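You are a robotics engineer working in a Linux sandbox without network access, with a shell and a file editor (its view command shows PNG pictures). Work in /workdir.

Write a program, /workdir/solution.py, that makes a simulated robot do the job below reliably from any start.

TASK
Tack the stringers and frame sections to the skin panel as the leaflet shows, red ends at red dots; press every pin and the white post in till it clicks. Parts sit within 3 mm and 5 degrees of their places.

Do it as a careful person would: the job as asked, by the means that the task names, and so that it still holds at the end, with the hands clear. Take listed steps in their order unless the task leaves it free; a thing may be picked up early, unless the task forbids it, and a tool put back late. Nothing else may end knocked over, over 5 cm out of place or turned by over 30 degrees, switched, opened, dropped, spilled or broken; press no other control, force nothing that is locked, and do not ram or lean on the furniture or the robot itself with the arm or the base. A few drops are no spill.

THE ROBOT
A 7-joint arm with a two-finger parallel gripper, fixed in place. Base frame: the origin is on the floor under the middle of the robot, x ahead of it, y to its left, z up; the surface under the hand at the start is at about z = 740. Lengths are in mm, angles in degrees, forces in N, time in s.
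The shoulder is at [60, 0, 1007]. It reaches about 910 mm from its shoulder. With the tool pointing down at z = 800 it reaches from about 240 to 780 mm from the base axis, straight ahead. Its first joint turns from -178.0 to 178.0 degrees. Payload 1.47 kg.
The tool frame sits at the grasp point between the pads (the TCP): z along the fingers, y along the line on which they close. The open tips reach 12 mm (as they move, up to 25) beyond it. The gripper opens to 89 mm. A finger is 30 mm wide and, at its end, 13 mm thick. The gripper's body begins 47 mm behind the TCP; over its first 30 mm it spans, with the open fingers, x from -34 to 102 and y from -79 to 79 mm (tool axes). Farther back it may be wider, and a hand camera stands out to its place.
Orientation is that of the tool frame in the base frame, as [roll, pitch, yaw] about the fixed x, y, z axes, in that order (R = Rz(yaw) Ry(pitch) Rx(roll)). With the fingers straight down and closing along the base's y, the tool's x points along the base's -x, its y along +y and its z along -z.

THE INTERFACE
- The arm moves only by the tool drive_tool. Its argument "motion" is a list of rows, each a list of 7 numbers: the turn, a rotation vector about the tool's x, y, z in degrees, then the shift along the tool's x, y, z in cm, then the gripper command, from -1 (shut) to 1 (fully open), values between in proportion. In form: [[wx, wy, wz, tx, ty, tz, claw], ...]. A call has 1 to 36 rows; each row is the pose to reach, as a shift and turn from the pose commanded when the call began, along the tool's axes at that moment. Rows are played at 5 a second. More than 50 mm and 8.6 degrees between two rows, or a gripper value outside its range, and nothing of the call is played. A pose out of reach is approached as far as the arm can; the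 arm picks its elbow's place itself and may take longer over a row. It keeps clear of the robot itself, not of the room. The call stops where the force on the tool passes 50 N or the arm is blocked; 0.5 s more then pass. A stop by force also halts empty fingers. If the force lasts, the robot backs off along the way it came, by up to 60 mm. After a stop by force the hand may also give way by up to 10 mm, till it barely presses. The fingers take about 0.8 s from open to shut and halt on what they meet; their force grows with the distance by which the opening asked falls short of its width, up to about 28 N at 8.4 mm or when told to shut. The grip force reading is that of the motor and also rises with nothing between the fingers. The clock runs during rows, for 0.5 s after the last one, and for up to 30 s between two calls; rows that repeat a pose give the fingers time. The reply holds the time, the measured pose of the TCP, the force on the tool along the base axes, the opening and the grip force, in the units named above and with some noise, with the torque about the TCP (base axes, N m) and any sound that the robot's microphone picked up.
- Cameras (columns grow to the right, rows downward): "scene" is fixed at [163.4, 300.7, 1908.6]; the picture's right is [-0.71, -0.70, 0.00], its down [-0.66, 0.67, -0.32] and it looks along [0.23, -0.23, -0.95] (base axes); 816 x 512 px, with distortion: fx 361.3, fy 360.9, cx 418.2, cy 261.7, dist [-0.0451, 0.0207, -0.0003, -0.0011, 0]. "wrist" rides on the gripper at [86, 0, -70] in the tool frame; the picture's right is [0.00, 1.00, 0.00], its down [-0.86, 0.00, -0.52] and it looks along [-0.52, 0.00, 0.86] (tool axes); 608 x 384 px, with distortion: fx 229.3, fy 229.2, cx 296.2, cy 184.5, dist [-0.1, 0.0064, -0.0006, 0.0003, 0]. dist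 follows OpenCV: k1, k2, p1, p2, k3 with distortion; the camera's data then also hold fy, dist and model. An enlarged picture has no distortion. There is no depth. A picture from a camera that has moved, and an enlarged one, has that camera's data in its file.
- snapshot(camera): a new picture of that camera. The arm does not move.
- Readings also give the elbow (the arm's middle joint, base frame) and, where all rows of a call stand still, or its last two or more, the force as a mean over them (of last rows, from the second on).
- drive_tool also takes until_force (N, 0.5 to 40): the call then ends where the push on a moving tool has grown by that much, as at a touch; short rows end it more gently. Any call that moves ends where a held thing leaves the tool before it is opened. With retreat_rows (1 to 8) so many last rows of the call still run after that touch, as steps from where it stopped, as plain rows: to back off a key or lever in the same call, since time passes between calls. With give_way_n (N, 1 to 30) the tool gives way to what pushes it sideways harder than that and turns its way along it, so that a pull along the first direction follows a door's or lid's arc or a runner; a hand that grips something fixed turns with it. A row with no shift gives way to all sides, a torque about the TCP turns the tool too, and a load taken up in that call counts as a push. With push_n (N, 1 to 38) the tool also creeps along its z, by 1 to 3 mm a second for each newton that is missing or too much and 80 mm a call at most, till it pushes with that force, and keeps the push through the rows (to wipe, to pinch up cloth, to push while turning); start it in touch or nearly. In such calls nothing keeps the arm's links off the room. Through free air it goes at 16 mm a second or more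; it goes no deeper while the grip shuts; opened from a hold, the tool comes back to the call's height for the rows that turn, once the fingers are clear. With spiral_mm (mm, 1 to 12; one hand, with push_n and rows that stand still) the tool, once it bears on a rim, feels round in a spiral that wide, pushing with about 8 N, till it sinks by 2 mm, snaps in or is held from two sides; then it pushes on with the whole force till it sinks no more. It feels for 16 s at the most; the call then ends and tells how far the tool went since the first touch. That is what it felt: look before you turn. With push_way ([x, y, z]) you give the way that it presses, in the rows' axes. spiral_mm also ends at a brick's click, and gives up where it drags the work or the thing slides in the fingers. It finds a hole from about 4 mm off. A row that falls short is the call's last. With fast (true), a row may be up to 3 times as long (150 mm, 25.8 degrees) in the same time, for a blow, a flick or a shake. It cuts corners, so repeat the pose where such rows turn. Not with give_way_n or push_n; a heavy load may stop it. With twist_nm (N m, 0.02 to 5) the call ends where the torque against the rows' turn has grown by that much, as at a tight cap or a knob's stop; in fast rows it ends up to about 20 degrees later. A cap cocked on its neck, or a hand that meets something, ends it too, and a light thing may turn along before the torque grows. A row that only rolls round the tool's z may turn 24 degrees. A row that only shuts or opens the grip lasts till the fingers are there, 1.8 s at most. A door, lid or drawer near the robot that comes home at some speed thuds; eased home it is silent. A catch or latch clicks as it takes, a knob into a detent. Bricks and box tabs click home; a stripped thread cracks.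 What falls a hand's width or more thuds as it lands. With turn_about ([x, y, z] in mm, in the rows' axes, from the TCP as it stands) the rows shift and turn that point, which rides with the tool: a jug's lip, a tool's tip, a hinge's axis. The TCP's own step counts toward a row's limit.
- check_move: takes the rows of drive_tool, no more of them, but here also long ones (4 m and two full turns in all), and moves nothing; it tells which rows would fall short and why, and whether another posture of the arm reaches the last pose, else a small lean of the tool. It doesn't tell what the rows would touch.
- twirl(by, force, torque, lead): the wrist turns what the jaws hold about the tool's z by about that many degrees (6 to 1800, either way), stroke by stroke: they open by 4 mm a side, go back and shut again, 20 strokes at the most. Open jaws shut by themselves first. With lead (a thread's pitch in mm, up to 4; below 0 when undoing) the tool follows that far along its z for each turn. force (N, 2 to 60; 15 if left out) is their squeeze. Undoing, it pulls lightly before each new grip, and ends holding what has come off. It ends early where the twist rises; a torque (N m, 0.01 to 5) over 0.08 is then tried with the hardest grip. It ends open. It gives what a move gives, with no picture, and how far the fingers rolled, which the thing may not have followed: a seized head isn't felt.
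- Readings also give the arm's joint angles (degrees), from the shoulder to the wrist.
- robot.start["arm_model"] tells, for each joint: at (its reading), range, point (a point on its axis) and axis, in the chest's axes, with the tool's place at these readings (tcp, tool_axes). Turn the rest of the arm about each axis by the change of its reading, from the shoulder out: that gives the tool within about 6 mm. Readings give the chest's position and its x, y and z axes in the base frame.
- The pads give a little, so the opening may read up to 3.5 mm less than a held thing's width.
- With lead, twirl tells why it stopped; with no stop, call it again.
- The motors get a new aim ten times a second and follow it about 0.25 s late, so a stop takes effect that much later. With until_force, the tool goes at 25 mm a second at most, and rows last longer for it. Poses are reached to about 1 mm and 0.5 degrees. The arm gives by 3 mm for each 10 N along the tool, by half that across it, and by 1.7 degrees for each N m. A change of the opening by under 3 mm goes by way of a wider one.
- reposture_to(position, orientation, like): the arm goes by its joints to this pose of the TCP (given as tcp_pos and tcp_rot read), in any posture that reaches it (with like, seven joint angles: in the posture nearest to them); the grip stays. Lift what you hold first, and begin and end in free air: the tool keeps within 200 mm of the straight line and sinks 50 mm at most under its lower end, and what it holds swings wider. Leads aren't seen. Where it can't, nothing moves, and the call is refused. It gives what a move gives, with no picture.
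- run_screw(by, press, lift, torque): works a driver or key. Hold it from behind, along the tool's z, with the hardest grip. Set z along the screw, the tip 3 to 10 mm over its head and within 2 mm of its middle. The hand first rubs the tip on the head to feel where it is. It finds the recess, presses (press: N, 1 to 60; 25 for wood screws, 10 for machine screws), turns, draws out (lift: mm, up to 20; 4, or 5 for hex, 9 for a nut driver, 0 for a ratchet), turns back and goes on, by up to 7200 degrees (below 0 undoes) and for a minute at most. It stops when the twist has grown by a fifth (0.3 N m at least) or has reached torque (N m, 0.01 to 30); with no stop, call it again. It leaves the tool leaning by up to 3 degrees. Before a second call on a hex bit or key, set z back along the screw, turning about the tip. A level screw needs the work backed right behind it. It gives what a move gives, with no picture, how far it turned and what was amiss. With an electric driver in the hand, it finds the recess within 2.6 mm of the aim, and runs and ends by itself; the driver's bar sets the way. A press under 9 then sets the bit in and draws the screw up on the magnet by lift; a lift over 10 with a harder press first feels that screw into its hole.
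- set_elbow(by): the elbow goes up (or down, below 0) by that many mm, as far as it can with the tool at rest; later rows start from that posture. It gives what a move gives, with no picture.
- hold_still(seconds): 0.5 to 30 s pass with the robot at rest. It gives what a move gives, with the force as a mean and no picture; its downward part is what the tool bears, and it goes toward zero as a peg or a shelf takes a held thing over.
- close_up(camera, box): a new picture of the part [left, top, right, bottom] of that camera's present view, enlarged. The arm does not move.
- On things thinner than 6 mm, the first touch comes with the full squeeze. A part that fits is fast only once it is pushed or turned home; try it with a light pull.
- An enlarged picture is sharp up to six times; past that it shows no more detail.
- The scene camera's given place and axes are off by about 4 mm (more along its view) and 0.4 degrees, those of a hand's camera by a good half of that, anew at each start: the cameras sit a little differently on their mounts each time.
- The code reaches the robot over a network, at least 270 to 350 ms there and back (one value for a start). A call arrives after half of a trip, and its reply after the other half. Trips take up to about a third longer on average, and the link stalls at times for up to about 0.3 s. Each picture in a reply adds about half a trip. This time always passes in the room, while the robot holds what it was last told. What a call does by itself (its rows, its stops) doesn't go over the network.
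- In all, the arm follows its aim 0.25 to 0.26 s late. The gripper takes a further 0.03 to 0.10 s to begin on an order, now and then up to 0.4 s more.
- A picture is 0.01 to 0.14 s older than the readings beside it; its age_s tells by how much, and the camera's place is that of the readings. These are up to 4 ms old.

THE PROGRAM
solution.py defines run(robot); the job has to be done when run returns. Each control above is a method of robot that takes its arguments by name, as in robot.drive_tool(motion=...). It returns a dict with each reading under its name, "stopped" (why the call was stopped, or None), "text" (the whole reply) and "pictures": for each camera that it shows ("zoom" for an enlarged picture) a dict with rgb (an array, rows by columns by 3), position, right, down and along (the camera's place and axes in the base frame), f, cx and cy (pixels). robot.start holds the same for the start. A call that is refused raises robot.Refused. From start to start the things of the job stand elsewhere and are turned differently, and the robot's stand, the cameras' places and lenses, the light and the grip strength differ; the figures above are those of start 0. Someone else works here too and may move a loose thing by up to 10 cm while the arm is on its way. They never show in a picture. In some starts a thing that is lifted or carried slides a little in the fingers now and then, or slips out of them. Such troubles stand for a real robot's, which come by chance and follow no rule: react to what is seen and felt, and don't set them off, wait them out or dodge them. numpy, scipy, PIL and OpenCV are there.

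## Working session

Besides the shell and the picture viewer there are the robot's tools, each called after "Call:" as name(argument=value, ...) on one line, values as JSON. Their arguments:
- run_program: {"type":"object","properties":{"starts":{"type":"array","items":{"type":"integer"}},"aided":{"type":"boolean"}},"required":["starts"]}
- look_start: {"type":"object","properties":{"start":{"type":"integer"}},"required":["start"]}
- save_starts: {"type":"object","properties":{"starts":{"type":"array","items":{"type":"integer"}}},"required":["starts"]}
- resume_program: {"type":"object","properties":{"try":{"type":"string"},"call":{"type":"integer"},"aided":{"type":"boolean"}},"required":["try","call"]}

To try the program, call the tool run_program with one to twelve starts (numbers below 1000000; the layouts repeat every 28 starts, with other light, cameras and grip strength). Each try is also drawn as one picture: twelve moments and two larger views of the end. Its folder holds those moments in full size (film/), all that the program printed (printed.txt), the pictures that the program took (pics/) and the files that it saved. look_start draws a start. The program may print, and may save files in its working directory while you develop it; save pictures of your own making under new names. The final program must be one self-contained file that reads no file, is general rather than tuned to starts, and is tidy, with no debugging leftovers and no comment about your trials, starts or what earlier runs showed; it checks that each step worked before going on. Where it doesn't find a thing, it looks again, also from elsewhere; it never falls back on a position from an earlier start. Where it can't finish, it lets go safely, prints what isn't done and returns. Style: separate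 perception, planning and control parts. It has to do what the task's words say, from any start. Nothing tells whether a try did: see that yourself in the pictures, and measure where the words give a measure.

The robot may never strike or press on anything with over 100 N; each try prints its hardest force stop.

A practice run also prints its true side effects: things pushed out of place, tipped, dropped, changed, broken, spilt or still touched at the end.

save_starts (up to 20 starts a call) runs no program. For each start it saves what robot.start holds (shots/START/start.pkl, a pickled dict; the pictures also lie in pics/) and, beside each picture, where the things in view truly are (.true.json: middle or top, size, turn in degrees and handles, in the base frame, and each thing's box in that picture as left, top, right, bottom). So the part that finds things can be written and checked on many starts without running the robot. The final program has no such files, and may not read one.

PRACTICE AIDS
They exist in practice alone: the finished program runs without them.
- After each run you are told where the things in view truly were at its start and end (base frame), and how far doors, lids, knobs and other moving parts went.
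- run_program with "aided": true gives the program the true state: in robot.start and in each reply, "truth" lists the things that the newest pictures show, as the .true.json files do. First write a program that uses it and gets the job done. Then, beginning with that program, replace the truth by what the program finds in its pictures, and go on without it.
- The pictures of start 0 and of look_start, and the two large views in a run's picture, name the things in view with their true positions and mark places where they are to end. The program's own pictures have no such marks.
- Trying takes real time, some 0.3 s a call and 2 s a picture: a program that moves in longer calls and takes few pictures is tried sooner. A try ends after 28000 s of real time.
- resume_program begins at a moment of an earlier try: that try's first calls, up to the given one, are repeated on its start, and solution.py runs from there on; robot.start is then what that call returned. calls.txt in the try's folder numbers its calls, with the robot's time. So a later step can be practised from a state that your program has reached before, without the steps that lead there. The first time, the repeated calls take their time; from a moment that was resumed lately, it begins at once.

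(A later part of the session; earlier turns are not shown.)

View /workdir/pics/w.png

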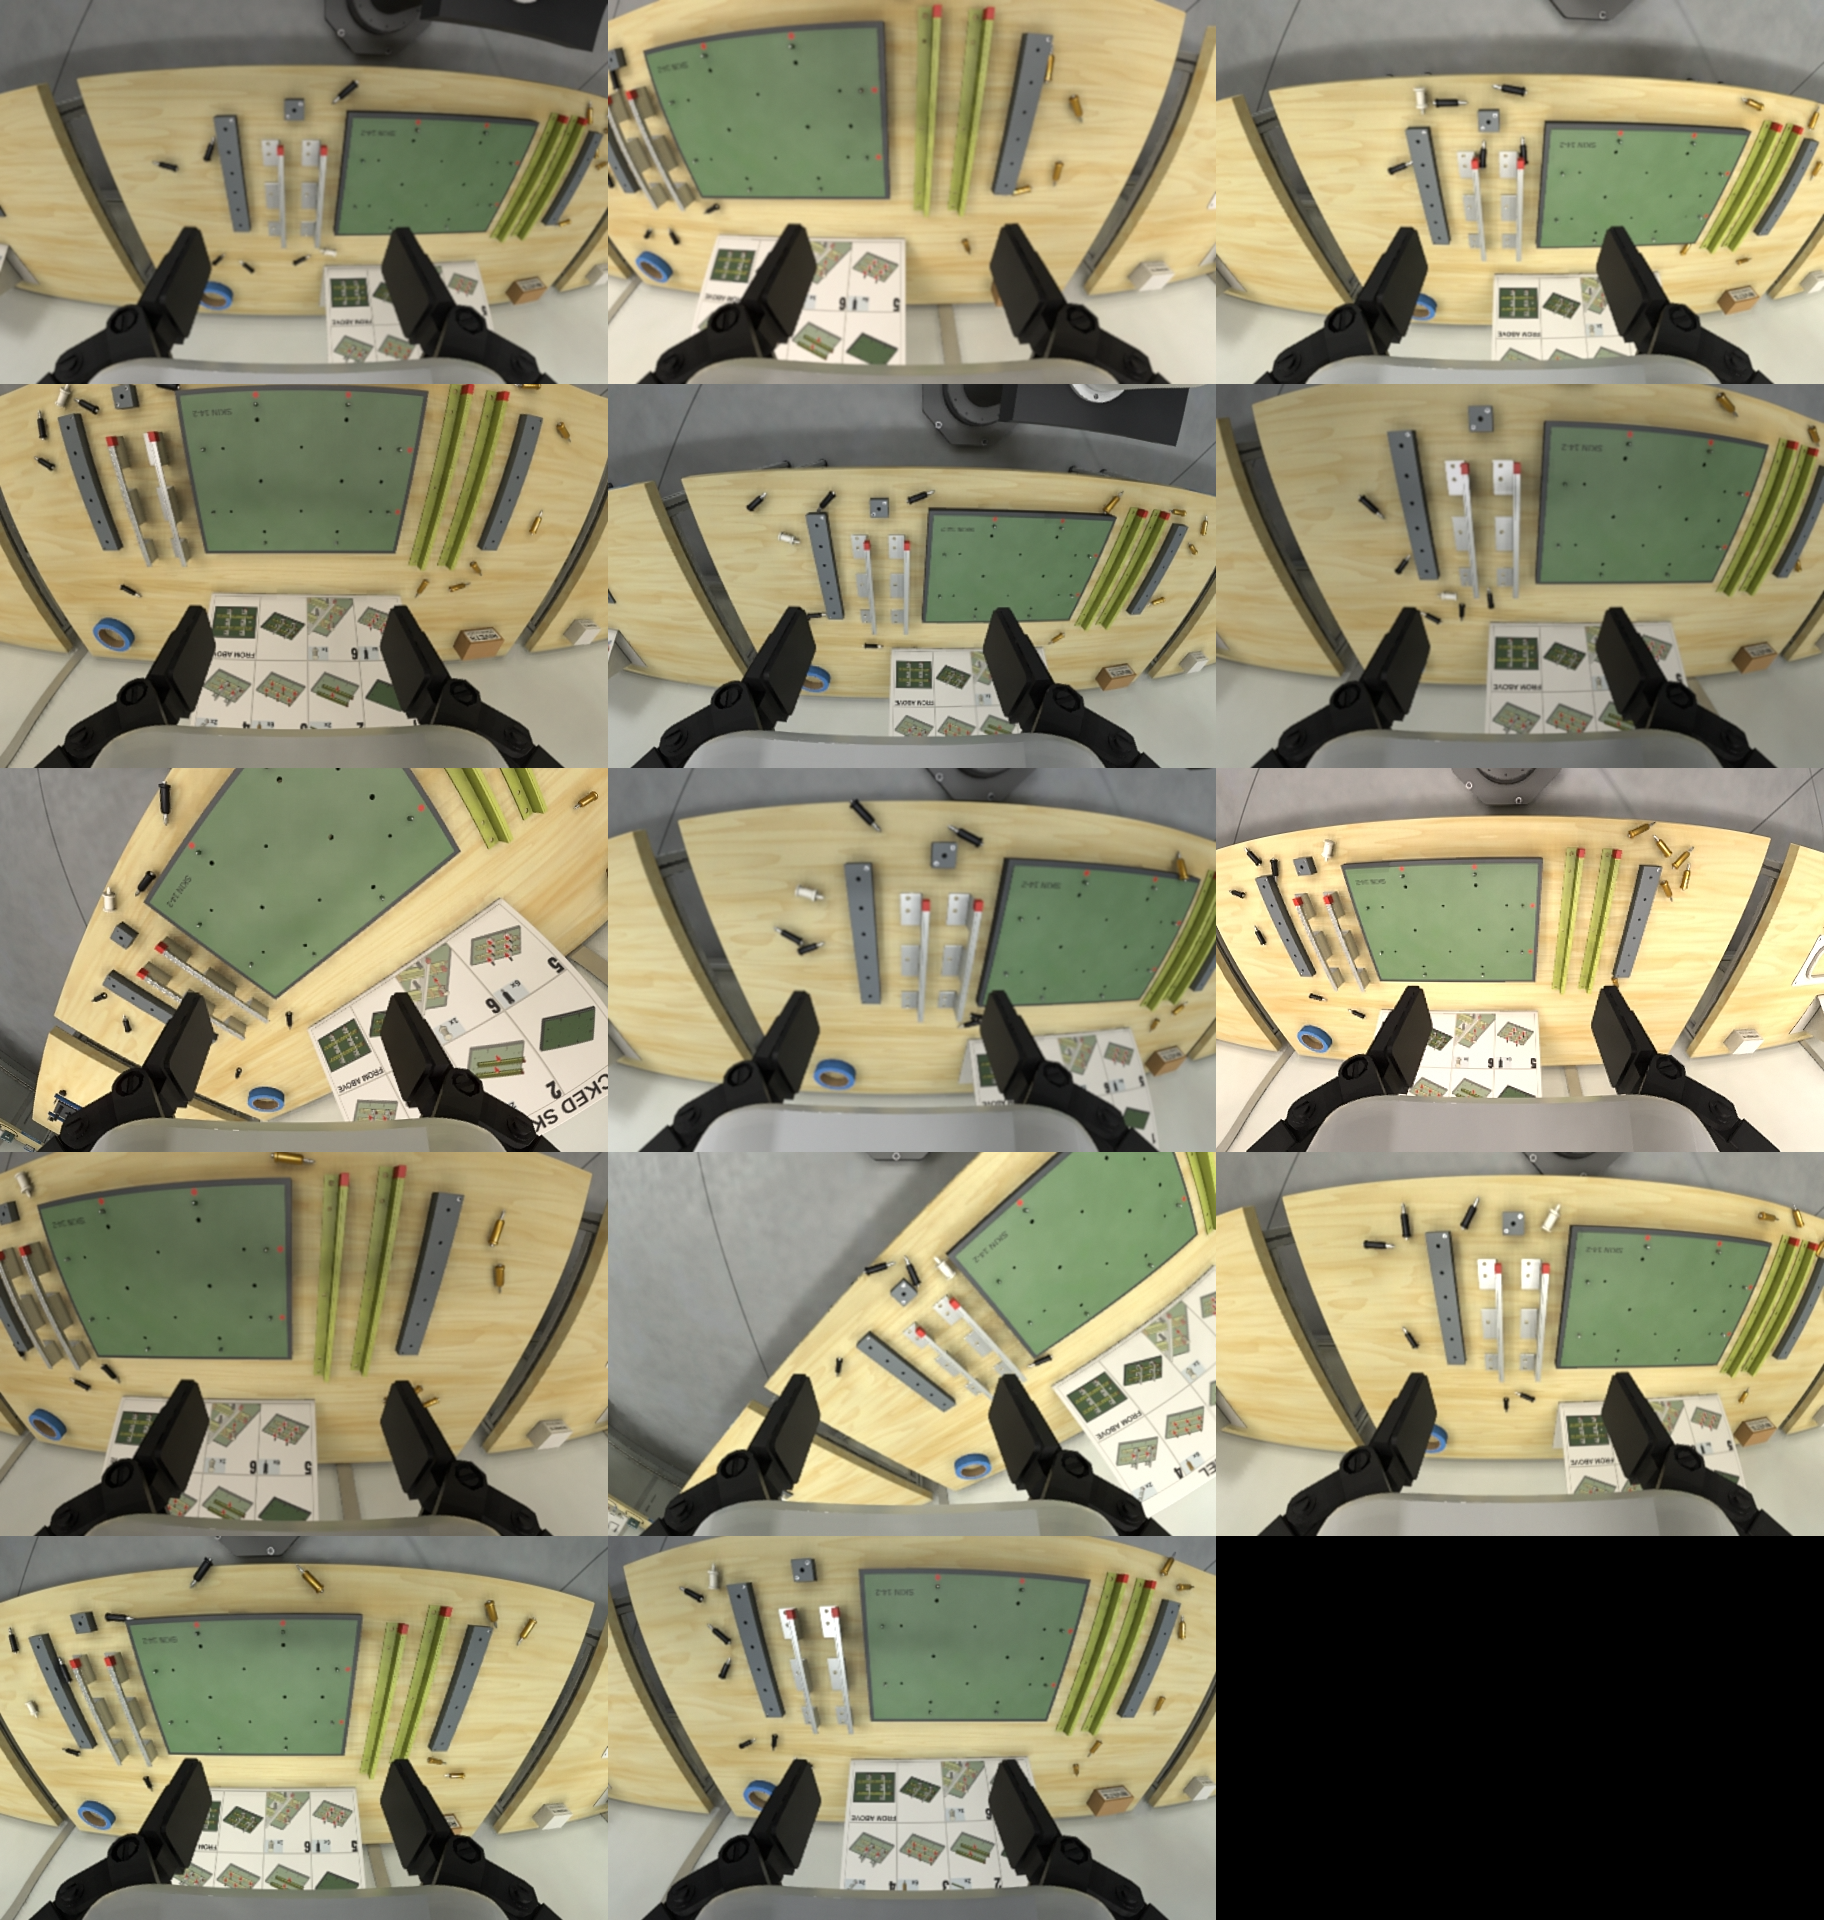

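View /workdir/pics/s.png

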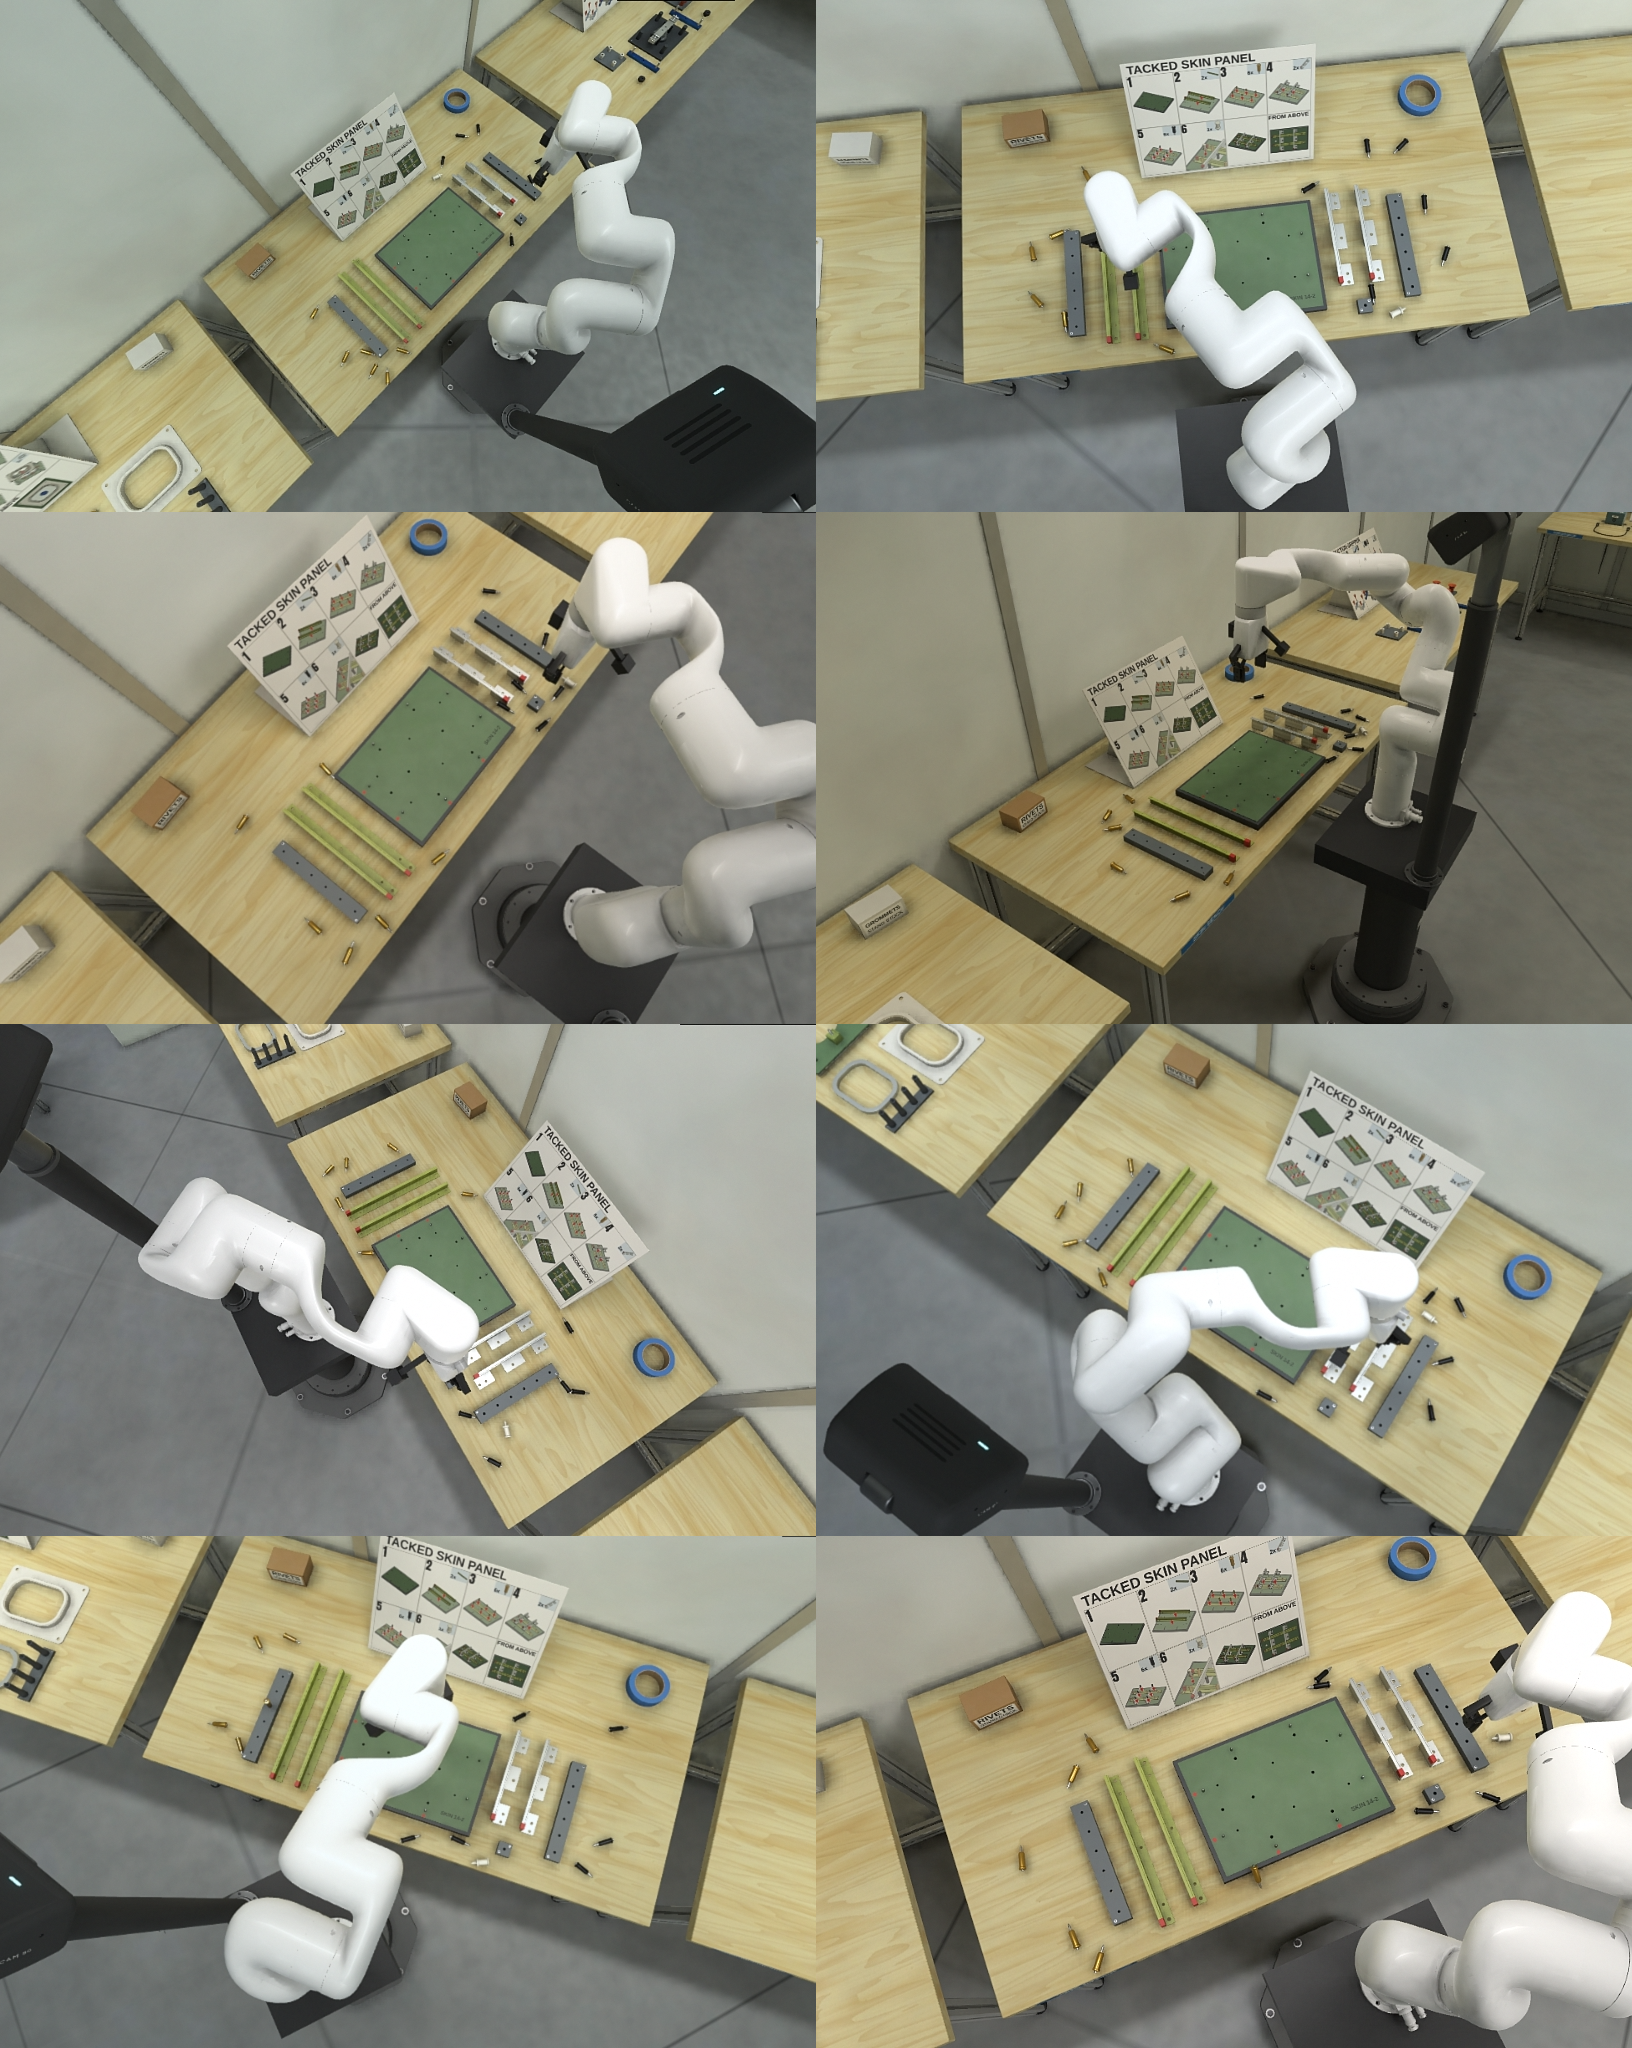

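```bash
cd /workdir; cat > solution.py <<'E'
import numpy as np, time
from scipy.spatial.transform import Rotation as Rot
def pose(r): return np.array(r['tcp_pos']), Rot.from_euler('xyz', r['tcp_rot'], degrees=True).as_matrix()
def down(yaw, tilt=0):
    return (Rot.from_euler('z',yaw,degrees=True)*Rot.from_euler('y',180,degrees=True)*Rot.from_euler('y',tilt,degrees=True)).as_matrix()
class A:
    def __init__(s, robot): s.robot=robot; s.r=robot.start; s.g=1
    def go(s,p,R,g=None,**k):
        if g is not None: s.g=g
        p0,R0=pose(s.r); d=R0.T@(np.array(p)-p0); w=Rot.from_matrix(R0.T@R).as_rotvec(degrees=True)
        n=int(max(np.linalg.norm(d)/40,np.linalg.norm(w)/8))+1
        rows=[[*(w*i/n),*(d*i/n/10),s.g] for i in range(1,n+1)]
        rows.append(rows[-1])
        s.r=s.robot.drive_tool(motion=[[float(x) for x in r] for r in rows],**k)
        print('GO',p,list(s.r.get('pictures',{})),s.r['text'].replace('\n',' | '))
def run(robot):
    a=A(robot)
    t=time.time()
    a.go([520,-70,1000],down(0,-25))
    print(time.time()-t)
    r=robot.snapshot(camera='wrist'); print(r['text'])
    print(time.time()-t)
    for b in ([200,60,320,140],[300,60,420,140],[200,130,320,210],[300,130,420,210],[150,50,450,240]):
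        robot.close_up(camera='wrist',box=b)
    print(time.time()-t)
    print(robot.check_move(motion=[[0,0,0,-50,0,0,1]]))
E
```

```text
(no output)
```

Call:
run_program(starts=[0])

```text
start 0: the program ran to its end; ended at 7 s after 8 calls; force stops 0; side effects: none; picture: runs/003_start0/film.png
truly, at the start (base frame, mm): stringer middle [451.0, 167.0, 751.0], turned 0.0 degrees; frame section middle [476.0, -309.0, 760.0], turned -90.0 degrees; stringer middle [449.0, 230.0, 751.0], turned 1.0 degrees; frame section middle [476.0, -381.0, 760.0], turned -90.0 degrees; gold tack pin middle [277.0, 263.0, 746.0], turned 118.0 degrees; gold tack pin middle [353.0, 345.0, 746.0], turned 118.0 degrees; gold tack pin middle [303.0, 376.0, 746.0], turned 17.0 degrees; gold tack pin middle [393.0, 411.0, 746.0], turned 22.0 degrees; gold tack pin middle [574.0, 378.0, 746.0], turned -160.0 degrees; gold tack pin middle [262.0, 351.0, 746.0], turned -132.0 degrees; black tack pin middle [375.0, -495.0, 746.0], turned 63.0 degrees; black tack pin middle [281.0, -264.0, 746.0], turned -137.0 degrees; black tack pin middle [692.0, -465.0, 746.0], turned 128.0 degrees; black tack pin middle [666.0, -324.0, 746.0], turned 35.0 degrees; black tack pin middle [666.0, -530.0, 746.0], turned 47.0 degrees; black tack pin middle [408.0, -593.0, 746.0], turned 164.0 degrees
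truly, at the end (base frame, mm): stringer middle [451.0, 167.0, 751.0], turned 0.0 degrees; frame section middle [476.0, -309.0, 760.0], turned -90.0 degrees; stringer middle [449.0, 230.0, 751.0], turned 1.0 degrees; frame section middle [476.0, -381.0, 760.0], turned -90.0 degrees; gold tack pin middle [277.0, 263.0, 746.0], turned 118.0 degrees; gold tack pin middle [353.0, 345.0, 746.0], turned 118.0 degrees; gold tack pin middle [303.0, 376.0, 746.0], turned 17.0 degrees; gold tack pin middle [393.0, 411.0, 746.0], turned 22.0 degrees; gold tack pin middle [574.0, 378.0, 746.0], turned -160.0 degrees; gold tack pin middle [262.0, 351.0, 746.0], turned -132.0 degrees; black tack pin middle [375.0, -495.0, 746.0], turned 63.0 degrees; black tack pin middle [692.0, -465.0, 746.0], turned 128.0 degrees; black tack pin middle [666.0, -324.0, 746.0], turned 35.0 degrees; black tack pin middle [666.0, -530.0, 746.0], turned 47.0 degrees; black tack pin middle [408.0, -593.0, 746.0], turned 164.0 degrees; white cable post middle [635.0, -265.0, 749.0], turned 164.0 degrees
GO [520, -70, 1000] [] time: 2.7 | tcp_pos: [520.5, -70.6, 998.9] | tcp_rot: [179.9, 24.9, -180.0] | contact_force: [-0.1, -0.4, 0.3] | ft_torque: [-0.04, -0.02, -0.04] | finger_gap: 88.8 | finger_force: 0.1 | joint angles: [-36.3, -19.4, 25.0, 138.1, 21.6, 36.6, 154.4] | elbow: [31.2, 48.4, 1299.6] | joints allow a turn about the tool's z of: [50.0, -360.0] | chest position: [0.1, 0.1, 1007.1] | chest axes: [[1.0, 0.0001, 0.0], [-0.0001, 1.0, 0.0], [0.0, 0.0, 1.0]]
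1.9527735710144043
taken
3.914182424545288
12.917683124542236
{'stopped': None, 'text': 'would fall short: row 1 (row 1: joint 7 at its end (1 is at the shoulder); short by 194.0 mm and 0.0 degrees; no clear posture reaches the last pose from here)', 'would fall short': 'row 1 (row 1: joint 7 at its end (1 is at the shoulder); short by 194.0 mm and 0.0 degrees; no clear posture reaches the last pose from here)', 'pictures': {}}
```

```bash
cd /workdir; d=$(ls -d runs/* | tail -1); cat $d/printed.txt | cut -c1-900; ls $d/pics
```

```text
GO [520, -70, 1000] [] time: 2.7 | tcp_pos: [520.5, -70.6, 998.9] | tcp_rot: [179.9, 24.9, -180.0] | contact_force: [-0.1, -0.4, 0.3] | ft_torque: [-0.04, -0.02, -0.04] | finger_gap: 88.8 | finger_force: 0.1 | joint angles: [-36.3, -19.4, 25.0, 138.1, 21.6, 36.6, 154.4] | elbow: [31.2, 48.4, 1299.6] | joints allow a turn about the tool's z of: [50.0, -360.0] | chest position: [0.1, 0.1, 1007.1] | chest axes: [[1.0, 0.0001, 0.0], [-0.0001, 1.0, 0.0], [0.0, 0.0, 1.0]]
1.9527735710144043
taken
3.914182424545288
12.917683124542236
{'stopped': None, 'text': 'would fall short: row 1 (row 1: joint 7 at its end (1 is at the shoulder); short by 194.0 mm and 0.0 degrees; no clear posture reaches the last pose from here)', 'would fall short': 'row 1 (row 1: joint 7 at its end (1 is at the shoulder); short by 194.0 mm and 0.0 degrees; no clear posture reaches the last pose from here)', 'pictures': {}}
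000_scene.json
000_scene.png
000_wrist.json
000_wrist.png
002_wrist.json
002_wrist.png
003_zoom.json
003_zoom.png
004_zoom.json
004_zoom.png
005_zoom.json
005_zoom.png
006_zoom.json
006_zoom.png
008_zoom.json
008_zoom.png
```

View /workdir/runs/003_start0/pics/002_wrist.png

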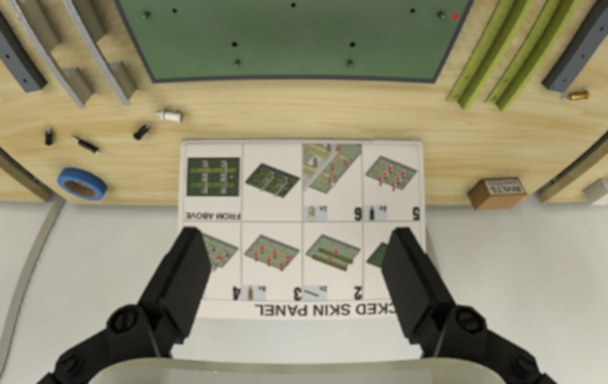

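```bash
cd /workdir; mkdir -p dev; cat > dev/base0.py <<'E'
import numpy as np, time
from scipy.spatial.transform import Rotation as Rot
def pose(r): return np.array(r['tcp_pos']), Rot.from_euler('xyz', r['tcp_rot'], degrees=True).as_matrix()
def down(yaw, tilt=0):
    return (Rot.from_euler('z',yaw,degrees=True)*Rot.from_euler('y',180,degrees=True)*Rot.from_euler('y',tilt,degrees=True)).as_matrix()
def proj(pic,P):
    v=np.array(P,float)-pic['position']; x=v@pic['right']/(v@pic['along']); y=v@pic['down']/(v@pic['along'])
    k=pic.get('dist',[0]*5); r2=x*x+y*y; d=1+k[0]*r2+k[1]*r2*r2
    return np.array([pic['cx']+pic['f']*x*d,pic['cy']+pic['f']*y*d])
class A:
    def __init__(s, robot): s.robot=robot; s.r=robot.start; s.g=1
    def go(s,p,R,g=None,step=40,**k):
        if g is not None: s.g=g
        p0,R0=pose(s.r); d=R0.T@(np.array(p)-p0); w=Rot.from_matrix(R0.T@R).as_rotvec(degrees=True)
        n=int(max(np.linalg.norm(d)/step,np.linalg.norm(w)/8))+1
        rows=[[*(w*i/n),*(d*i/n/10),s.g] for i in range(1,n+1)]
        rows.append(rows[-1])
        s.r=s.robot.drive_tool(motion=[[float(x) for x in r] for r in rows],**k)
        print('GO',np.round(p,1),s.r['stopped'],s.r['text'].split('elbow')[0].replace('\n',' | '))
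    def zoom(s,P,half):
        p,R=pose(s.r)
        pic=dict(position=p+R@[86,0,-70],right=R@[0,1,0],down=R@[-.856,0,-.517],along=R@[-.517,0,.856],f=229.3,cx=296.2,cy=184.5,dist=[-.1,.0064])
        u,v=proj(pic,P)
        return s.robot.close_up(camera='wrist',box=[int(u-half*1.58),int(v-half),int(u+half*1.58),int(v+half)])
E
cat dev/base0.py > solution.py; cat >> solution.py <<'E'
def run(robot):
    a=A(robot)
    a.go([520,-70,1000],down(0,-25))
    for b in ([182,140,304,222],[302,140,424,222],[200,220,322,302],[290,220,412,302],[300,140,364,200],[184,150,244,200]):
        robot.close_up(camera='wrist',box=b)
    # panel
    a.go([520,-60,930],down(0,25))
    robot.snapshot(camera='wrist')
    a.go([500,-345,850],down(0,10))
    robot.snapshot(camera='wrist')
    a.zoom([400,-345,750],60)
    a.zoom([500,-345,750],60)
    a.go([620,-290,830],down(0,0))
    a.zoom([645,-290,750],50)
    a.go([620,-290,900],down(0,0))
    a.go([470,-345,900],down(90,-20))
    robot.snapshot(camera='wrist')
    a.go([470,-500,860],down(90,-25))
    robot.snapshot(camera='wrist')
    a.zoom([476,-381,760],100)
E
```

```text
(no output)
```

Call:
run_program(starts=[0], aided=true)

```text
start 0: the program crashed; ended at 13 s after 12 calls; force stops 0; side effects: none; picture: runs/004_start0/film.png
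truly, at the start (base frame, mm): stringer middle [451.0, 167.0, 751.0], turned 0.0 degrees; frame section middle [476.0, -309.0, 760.0], turned -90.0 degrees; stringer middle [449.0, 230.0, 751.0], turned 1.0 degrees; frame section middle [476.0, -381.0, 760.0], turned -90.0 degrees; gold tack pin middle [277.0, 263.0, 746.0], turned 118.0 degrees; gold tack pin middle [353.0, 345.0, 746.0], turned 118.0 degrees; gold tack pin middle [303.0, 376.0, 746.0], turned 17.0 degrees; gold tack pin middle [393.0, 411.0, 746.0], turned 22.0 degrees; gold tack pin middle [574.0, 378.0, 746.0], turned -160.0 degrees; gold tack pin middle [262.0, 351.0, 746.0], turned -132.0 degrees; black tack pin middle [375.0, -495.0, 746.0], turned 63.0 degrees; black tack pin middle [281.0, -264.0, 746.0], turned -137.0 degrees; black tack pin middle [692.0, -465.0, 746.0], turned 128.0 degrees; black tack pin middle [666.0, -324.0, 746.0], turned 35.0 degrees; black tack pin middle [666.0, -530.0, 746.0], turned 47.0 degrees; black tack pin middle [408.0, -593.0, 746.0], turned 164.0 degrees
truly, at the end (base frame, mm): stringer middle [451.0, 167.0, 751.0], turned 0.0 degrees; frame section middle [476.0, -309.0, 760.0], turned -90.0 degrees; stringer middle [449.0, 230.0, 751.0], turned 1.0 degrees; frame section middle [476.0, -381.0, 760.0], turned -90.0 degrees; gold tack pin middle [277.0, 263.0, 746.0], turned 118.0 degrees; gold tack pin middle [353.0, 345.0, 746.0], turned 118.0 degrees; gold tack pin middle [303.0, 376.0, 746.0], turned 17.0 degrees; gold tack pin middle [393.0, 411.0, 746.0], turned 22.0 degrees; gold tack pin middle [574.0, 378.0, 746.0], turned -160.0 degrees; gold tack pin middle [262.0, 351.0, 746.0], turned -132.0 degrees; black tack pin middle [375.0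, -495.0, 746.0], turned 63.0 degrees; black tack pin middle [692.0, -465.0, 746.0], turned 128.0 degrees; black tack pin middle [666.0, -324.0, 746.0], turned 35.0 degrees; black tack pin middle [408.0, -593.0, 746.0], turned 164.0 degrees; white cable post middle [635.0, -265.0, 749.0], turned 164.0 degrees; skin panel leaflet middle [789.0, -59.0, 873.0], turned -90.0 degrees
GO [ 520  -70 1000] None time: 2.7 | tcp_pos: [520.5, -70.6, 998.9] | tcp_rot: [179.9, 24.9, -180.0] | contact_force: [-0.1, -0.4, 0.3] | ft_torque: [-0.04, -0.02, -0.04] | finger_gap: 88.8 | finger_force: 0.1 | joint angles: [-36.3, -19.4, 25.0, 138.1, 21.6, 36.6, 154.4] | 
GO [520 -60 930] None time: 8.5 | tcp_pos: [519.9, -59.5, 930.9] | tcp_rot: [-179.8, -25.0, 179.9] | contact_force: [0.5, 0.4, 0.0] | ft_torque: [-0.03, 0.0, 0.01] | finger_gap: 88.8 | finger_force: 0.0 | joint angles: [-9.4, 21.3, 4.1, 93.7, -3.9, 89.9, 175.6] | 
GO [ 500 -345  850] None time: 11.8 | tcp_pos: [500.1, -345.7, 848.9] | tcp_rot: [179.9, -9.8, -180.0] | contact_force: [-0.5, 0.0, -0.4] | ft_torque: [0.0, 0.0, 0.0] | finger_gap: 88.8 | finger_force: 0.0 | joint angles: [-29.7, 30.3, -7.7, 94.7, -2.1, 63.2, 144.4] | 
Traceback (most recent call last):
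  File "solution.py", line 35, in run
    a.zoom([400,-345,750],60)
    ~~~~~~^^^^^^^^^^^^^^^^^^^
  File "solution.py", line 24, in zoom
    return s.robot.close_up(camera='wrist',box=[int(u-half*1.58),int(v-half),int(u+half*1.58),int(v+half)])
           ~~~~~~~~~~~~~~~~^^^^^^^^^^^^^^^^^^^^^^^^^^^^^^^^^^^^^^^^^^^^^^^^^^^^^^^^^^^^^^^^^^^^^^^^^^^^^^^^
Refused: -2 is not a number from 0 to 384
```

```bash
cd /workdir; cat > dev/sheet.py <<'E'
import sys,cv2,numpy as np,glob,os
def sheet(files,cols,out,scale=1,rot=False):
    ims=[]
    for f in files:
        im=cv2.imread(f)
        if rot: im=im[::-1,::-1].copy()
        if scale!=1: im=cv2.resize(im,None,fx=scale,fy=scale,interpolation=cv2.INTER_AREA if scale<1 else cv2.INTER_CUBIC)
        cv2.putText(im,os.path.basename(f)[:-4],(3,14),0,.5,(255,0,255),1); ims.append(im)
    h=max(i.shape[0] for i in ims); w=max(i.shape[1] for i in ims)
    ims=[cv2.copyMakeBorder(i,0,h-i.shape[0],0,w-i.shape[1],0) for i in ims]
    while len(ims)%cols: ims.append(ims[0]*0)
    cv2.imwrite(out,np.vstack([np.hstack(ims[r:r+cols]) for r in range(0,len(ims),cols)]))
if __name__=='__main__':
    d=sys.argv[1]
    if d=='last': d=sorted(glob.glob('runs/*'))[-1]
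    else: d=sorted(glob.glob('runs/'+d+'*'))[-1]
    cols=int(sys.argv[2]); scale=float(sys.argv[3]); sel=sys.argv[4:]
    fs=sorted(glob.glob(d+'/pics/*.png'))
    out=[]
    for s in sel:
        if '-' in s:
            a,b=map(int,s.split('-')); out+=[f for f in fs if a<=int(os.path.basename(f).split('_')[0])<=b]
        else: out+=[f for f in fs if int(os.path.basename(f).split('_')[0])==int(s)]
    sheet(out,cols,'pics/sheet.png',abs(scale),scale<0)
E
d=$(ls -d runs/* | tail -1); cat $d/printed.txt | cut -c1-400; ls $d/pics/*.png; python3 dev/sheet.py last 3 -1 2-7
```

```text
GO [ 520  -70 1000] None time: 2.7 | tcp_pos: [520.5, -70.6, 998.9] | tcp_rot: [179.9, 24.9, -180.0] | contact_force: [-0.1, -0.4, 0.3] | ft_torque: [-0.04, -0.02, -0.04] | finger_gap: 88.8 | finger_force: 0.1 | joint angles: [-36.3, -19.4, 25.0, 138.1, 21.6, 36.6, 154.4] | 
GO [520 -60 930] None time: 8.5 | tcp_pos: [519.9, -59.5, 930.9] | tcp_rot: [-179.8, -25.0, 179.9] | contact_force: [0.5, 0.4, 0.0] | ft_torque: [-0.03, 0.0, 0.01] | finger_gap: 88.8 | finger_force: 0.0 | joint angles: [-9.4, 21.3, 4.1, 93.7, -3.9, 89.9, 175.6] | 
GO [ 500 -345  850] None time: 11.8 | tcp_pos: [500.1, -345.7, 848.9] | tcp_rot: [179.9, -9.8, -180.0] | contact_force: [-0.5, 0.0, -0.4] | ft_torque: [0.0, 0.0, 0.0] | finger_gap: 88.8 | finger_force: 0.0 | joint angles: [-29.7, 30.3, -7.7, 94.7, -2.1, 63.2, 144.4] | 
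Traceback (most recent call last):
  File "solution.py", line 35, in run
    a.zoom([400,-345,750],60)
    ~~~~~~^^^^^^^^^^^^^^^^^^^
  File "solution.py", line 24, in zoom
    return s.robot.close_up(camera='wrist',box=[int(u-half*1.58),int(v-half),int(u+half*1.58),int(v+half)])
           ~~~~~~~~~~~~~~~~^^^^^^^^^^^^^^^^^^^^^^^^^^^^^^^^^^^^^^^^^^^^^^^^^^^^^^^^^^^^^^^^^^^^^^^^^^^^^^^^
Refused: -2 is not a number from 0 to 384
runs/004_start0/pics/000_scene.png
runs/004_start0/pics/000_wrist.png
runs/004_start0/pics/002_zoom.png
runs/004_start0/pics/003_zoom.png
runs/004_start0/pics/004_zoom.png
runs/004_start0/pics/005_zoom.png
runs/004_start0/pics/006_zoom.png
runs/004_start0/pics/008_zoom.png
runs/004_start0/pics/010_wrist.png
runs/004_start0/pics/013_wrist.png
```

View /workdir/pics/sheet.png

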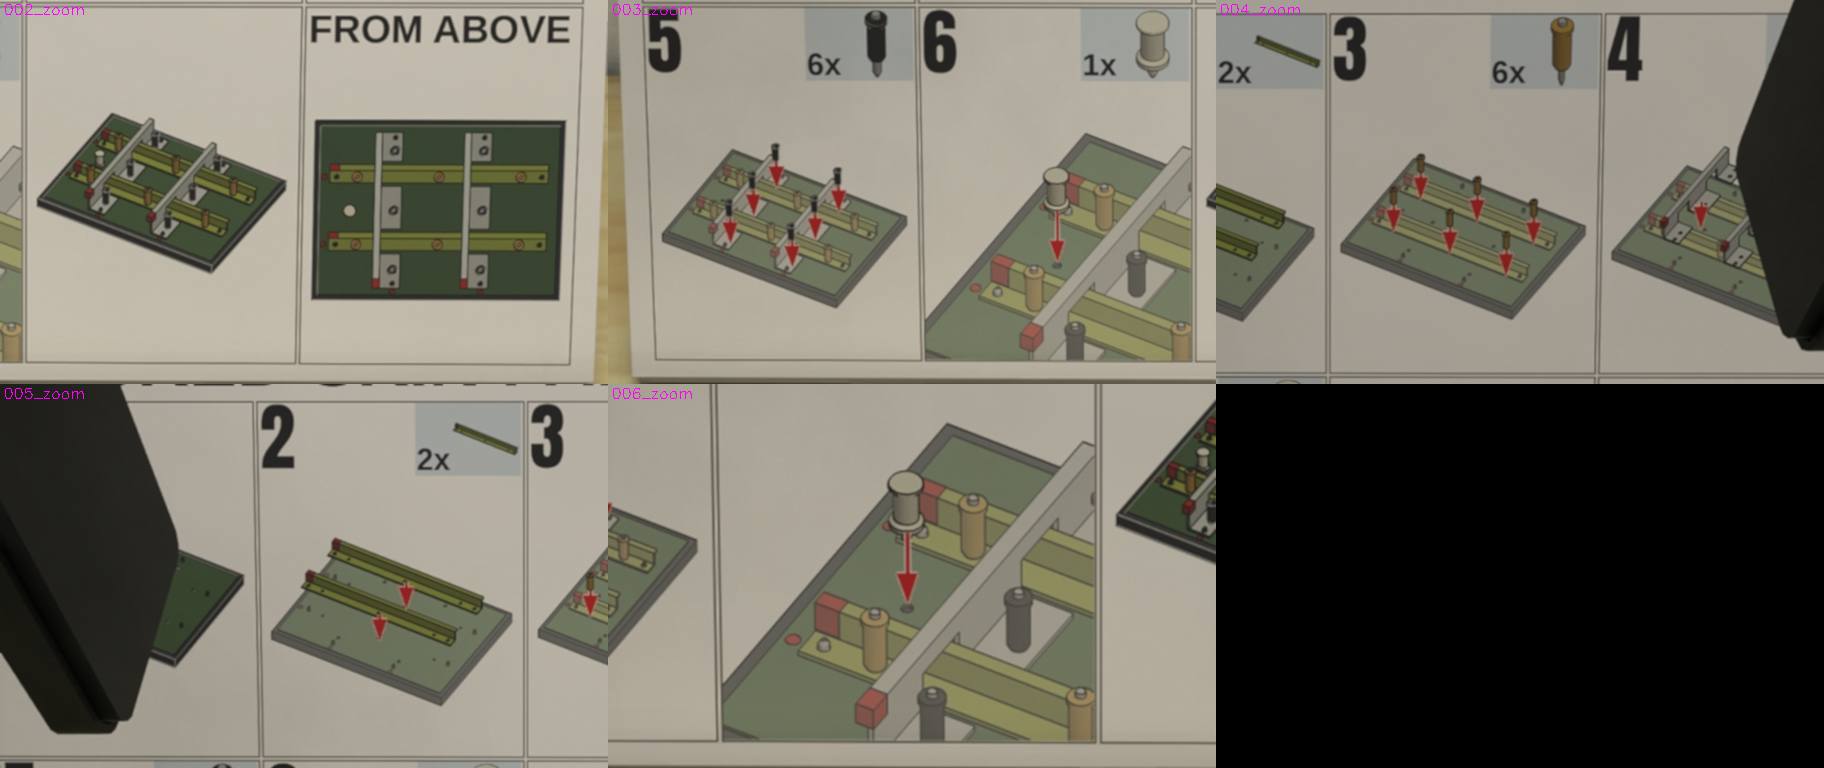

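```bash
cd /workdir; python3 - <<'E'
s=open('dev/base0.py').read()
s=s.replace("""        return s.robot.close_up(""","""        u=min(max(u,half*1.58+1),607-half*1.58); v=min(max(v,half+1),383-half)
        return s.robot.close_up(""")
open('dev/base0.py','w').write(s)
E
cat dev/base0.py > solution.py; cat >> solution.py <<'E'
def run(robot):
    a=A(robot)
    a.go([490,-60,930],down(0,25))
    a.zoom([480,-60,760],140)
    a.go([500,-345,850],down(0,20))
    a.zoom([420,-345,750],70)
    a.zoom([540,-345,750],70)
    a.go([630,-290,800],down(0,10))
    a.zoom([666,-324,746],35)
    a.zoom([635,-265,746],35)
    a.go([620,-290,900],down(0,0))
    a.go([470,-345,900],down(-90,-20))
    a.go([470,-310,830],down(-90,-30))
    a.zoom([476,-381,760],130)
    a.go([470,-345,900],down(0,0))
    a.go([470,-345,900],down(90,-20))
    a.go([470,-381,830],down(90,-30))
    a.zoom([476,-381,760],150)
    a.go([470,-345,900],down(0,0))
    a.go([400,200,900],down(0,0))
    a.go([370,200,820],down(0,15))
    a.zoom([320,200,750],70)
    a.go([370,200,900],down(0,15))
    a.go([310,200,900],down(0,-35))
    a.zoom([450,200,750],130)
E
```

```text
(no output)
```

Call:
run_program(starts=[0], aided=true)

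```text
start 0: the program ran to its end; ended at 39 s after 23 calls; force stops 0; side effects: none; picture: runs/005_start0/film.png
truly, at the start (base frame, mm): stringer middle [451.0, 167.0, 751.0], turned 0.0 degrees; frame section middle [476.0, -309.0, 760.0], turned -90.0 degrees; stringer middle [449.0, 230.0, 751.0], turned 1.0 degrees; frame section middle [476.0, -381.0, 760.0], turned -90.0 degrees; gold tack pin middle [277.0, 263.0, 746.0], turned 118.0 degrees; gold tack pin middle [353.0, 345.0, 746.0], turned 118.0 degrees; gold tack pin middle [303.0, 376.0, 746.0], turned 17.0 degrees; gold tack pin middle [393.0, 411.0, 746.0], turned 22.0 degrees; gold tack pin middle [574.0, 378.0, 746.0], turned -160.0 degrees; gold tack pin middle [262.0, 351.0, 746.0], turned -132.0 degrees; black tack pin middle [375.0, -495.0, 746.0], turned 63.0 degrees; black tack pin middle [281.0, -264.0, 746.0], turned -137.0 degrees; black tack pin middle [692.0, -465.0, 746.0], turned 128.0 degrees; black tack pin middle [666.0, -324.0, 746.0], turned 35.0 degrees; black tack pin middle [666.0, -530.0, 746.0], turned 47.0 degrees; black tack pin middle [408.0, -593.0, 746.0], turned 164.0 degrees
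truly, at the end (base frame, mm): stringer middle [451.0, 167.0, 751.0], turned 0.0 degrees; frame section middle [476.0, -309.0, 760.0], turned -90.0 degrees; stringer middle [449.0, 230.0, 751.0], turned 1.0 degrees; frame section middle [476.0, -381.0, 760.0], turned -90.0 degrees; gold tack pin middle [277.0, 263.0, 746.0], turned 118.0 degrees; gold tack pin middle [353.0, 345.0, 746.0], turned 118.0 degrees; gold tack pin middle [303.0, 376.0, 746.0], turned 17.0 degrees; gold tack pin middle [393.0, 411.0, 746.0], turned 22.0 degrees; gold tack pin middle [574.0, 378.0, 746.0], turned -160.0 degrees; gold tack pin middle [262.0, 351.0, 746.0], turned -132.0 degrees; black tack pin middle [375.0, -495.0, 746.0], turned 63.0 degrees; black tack pin middle [281.0, -264.0, 746.0], turned -137.0 degrees; black tack pin middle [692.0, -465.0, 746.0], turned 128.0 degrees; black tack pin middle [666.0, -324.0, 746.0], turned 35.0 degrees; black tack pin middle [666.0, -530.0, 746.0], turned 47.0 degrees; black tack pin middle [408.0, -593.0, 746.0], turned 164.0 degrees
7, -110.6, 111.2, 89.2, 94.8, 175.4] | 
GO [ 470 -310  830] None time: 16.3 | tcp_pos: [496.0, -335.2, 900.5] | tcp_rot: [-177.8, 16.9, 105.4] | contact_force: [-0.5, -0.5, 0.7] | ft_torque: [-0.02, -0.03, 0.02] | finger_gap: 88.8 | finger_force: 0.1 | joint angles: [30.5, 97.6, -110.5, 111.1, 89.1, 94.8, 175.4] | 
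GO [ 470 -345  900] None time: 19.8 | tcp_pos: [469.2, -346.3, 900.0] | tcp_rot: [-179.8, 0.0, -180.0] | contact_force: [-0.3, 0.2, 0.0] | ft_torque: [0.02, -0.02, 0.02] | finger_gap: 88.8 | finger_force: 0.1 | joint angles: [18.9, 86.3, -107.3, 101.4, 82.6, 106.0, 95.8] | 
GO [ 470 -345  900] None time: 23.4 | tcp_pos: [470.0, -344.8, 900.7] | tcp_rot: [-179.9, 19.9, -90.0] | contact_force: [-0.2, -0.3, -0.6] | ft_torque: [0.0, -0.04, 0.0] | finger_gap: 88.8 | finger_force: 0.0 | joint angles: [3.7, 74.8, -97.1, 84.8, 78.2, 118.0, 7.8] | 
GO [ 470 -381  830] None time: 24.8 | tcp_pos: [469.7, -380.7, 828.9] | tcp_rot: [179.9, 30.3, -89.8] | contact_force: [-0.1, 0.1, -0.1] | ft_torque: [0.0, 0.0, 0.04] | finger_gap: 88.8 | finger_force: 0.0 | joint angles: [-12.6, 78.4, -85.6, 68.9, 82.5, 120.1, 10.0] | 
GO [ 470 -345  900] None time: 28.7 | tcp_pos: [470.4, -345.0, 900.3] | tcp_rot: [-179.7, -0.2, 180.0] | contact_force: [0.2, -0.3, 0.2] | ft_torque: [-0.01, -0.02, 0.0] | finger_gap: 88.8 | finger_force: 0.1 | joint angles: [19.4, 85.1, -106.4, 101.3, 81.5, 104.8, 96.3] | 
GO [400 200 900] None time: 32.6 | tcp_pos: [401.8, 201.0, 901.5] | tcp_rot: [179.9, 0.0, 179.8] | contact_force: [0.2, 0.3, 0.1] | ft_torque: [0.01, 0.01, 0.01] | finger_gap: 88.8 | finger_force: 0.1 | joint angles: [104.5, 100.1, -117.3, 130.3, 79.8, 117.3, 154.3] | 
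GO [370 200 820] None time: 34.3 | tcp_pos: [370.5, 199.8, 819.6] | tcp_rot: [-179.8, -14.9, -179.9] | contact_force: [-0.9, -0.5, 1.4] | ft_torque: [-0.01, 0.01, 0.02] | finger_gap: 88.8 | finger_force: 0.2 | joint angles: [104.5, 98.0, -104.0, 128.8, 80.5, 119.3, 153.5] | 
GO [370 200 900] None time: 36.4 | tcp_pos: [369.7, 199.7, 900.7] | tcp_rot: [179.9, -15.1, -179.8] | contact_force: [0.5, -0.4, 1.0] | ft_torque: [0.0, -0.01, 0.0] | finger_gap: 88.8 | finger_force: 0.1 | joint angles: [101.4, 90.4, -113.3, 123.6, 69.6, 123.2, 152.2] | 
GO [310 200 900] None time: 38.2 | tcp_pos: [330.7, 199.7, 899.9] | tcp_rot: [179.8, 17.3, 179.5] | contact_force: [-0.1, 0.5, 0.3] | ft_torque: [0.02, 0.01, -0.01] | finger_gap: 88.8 | finger_force: 0.0 | joint angles: [135.7, 110.5, -116.4, 153.6, 80.7, 103.3, 165.5] |
```

```bash
cd /workdir; python3 dev/sheet.py last 3 1 1-100
```

```text
(no output)
```

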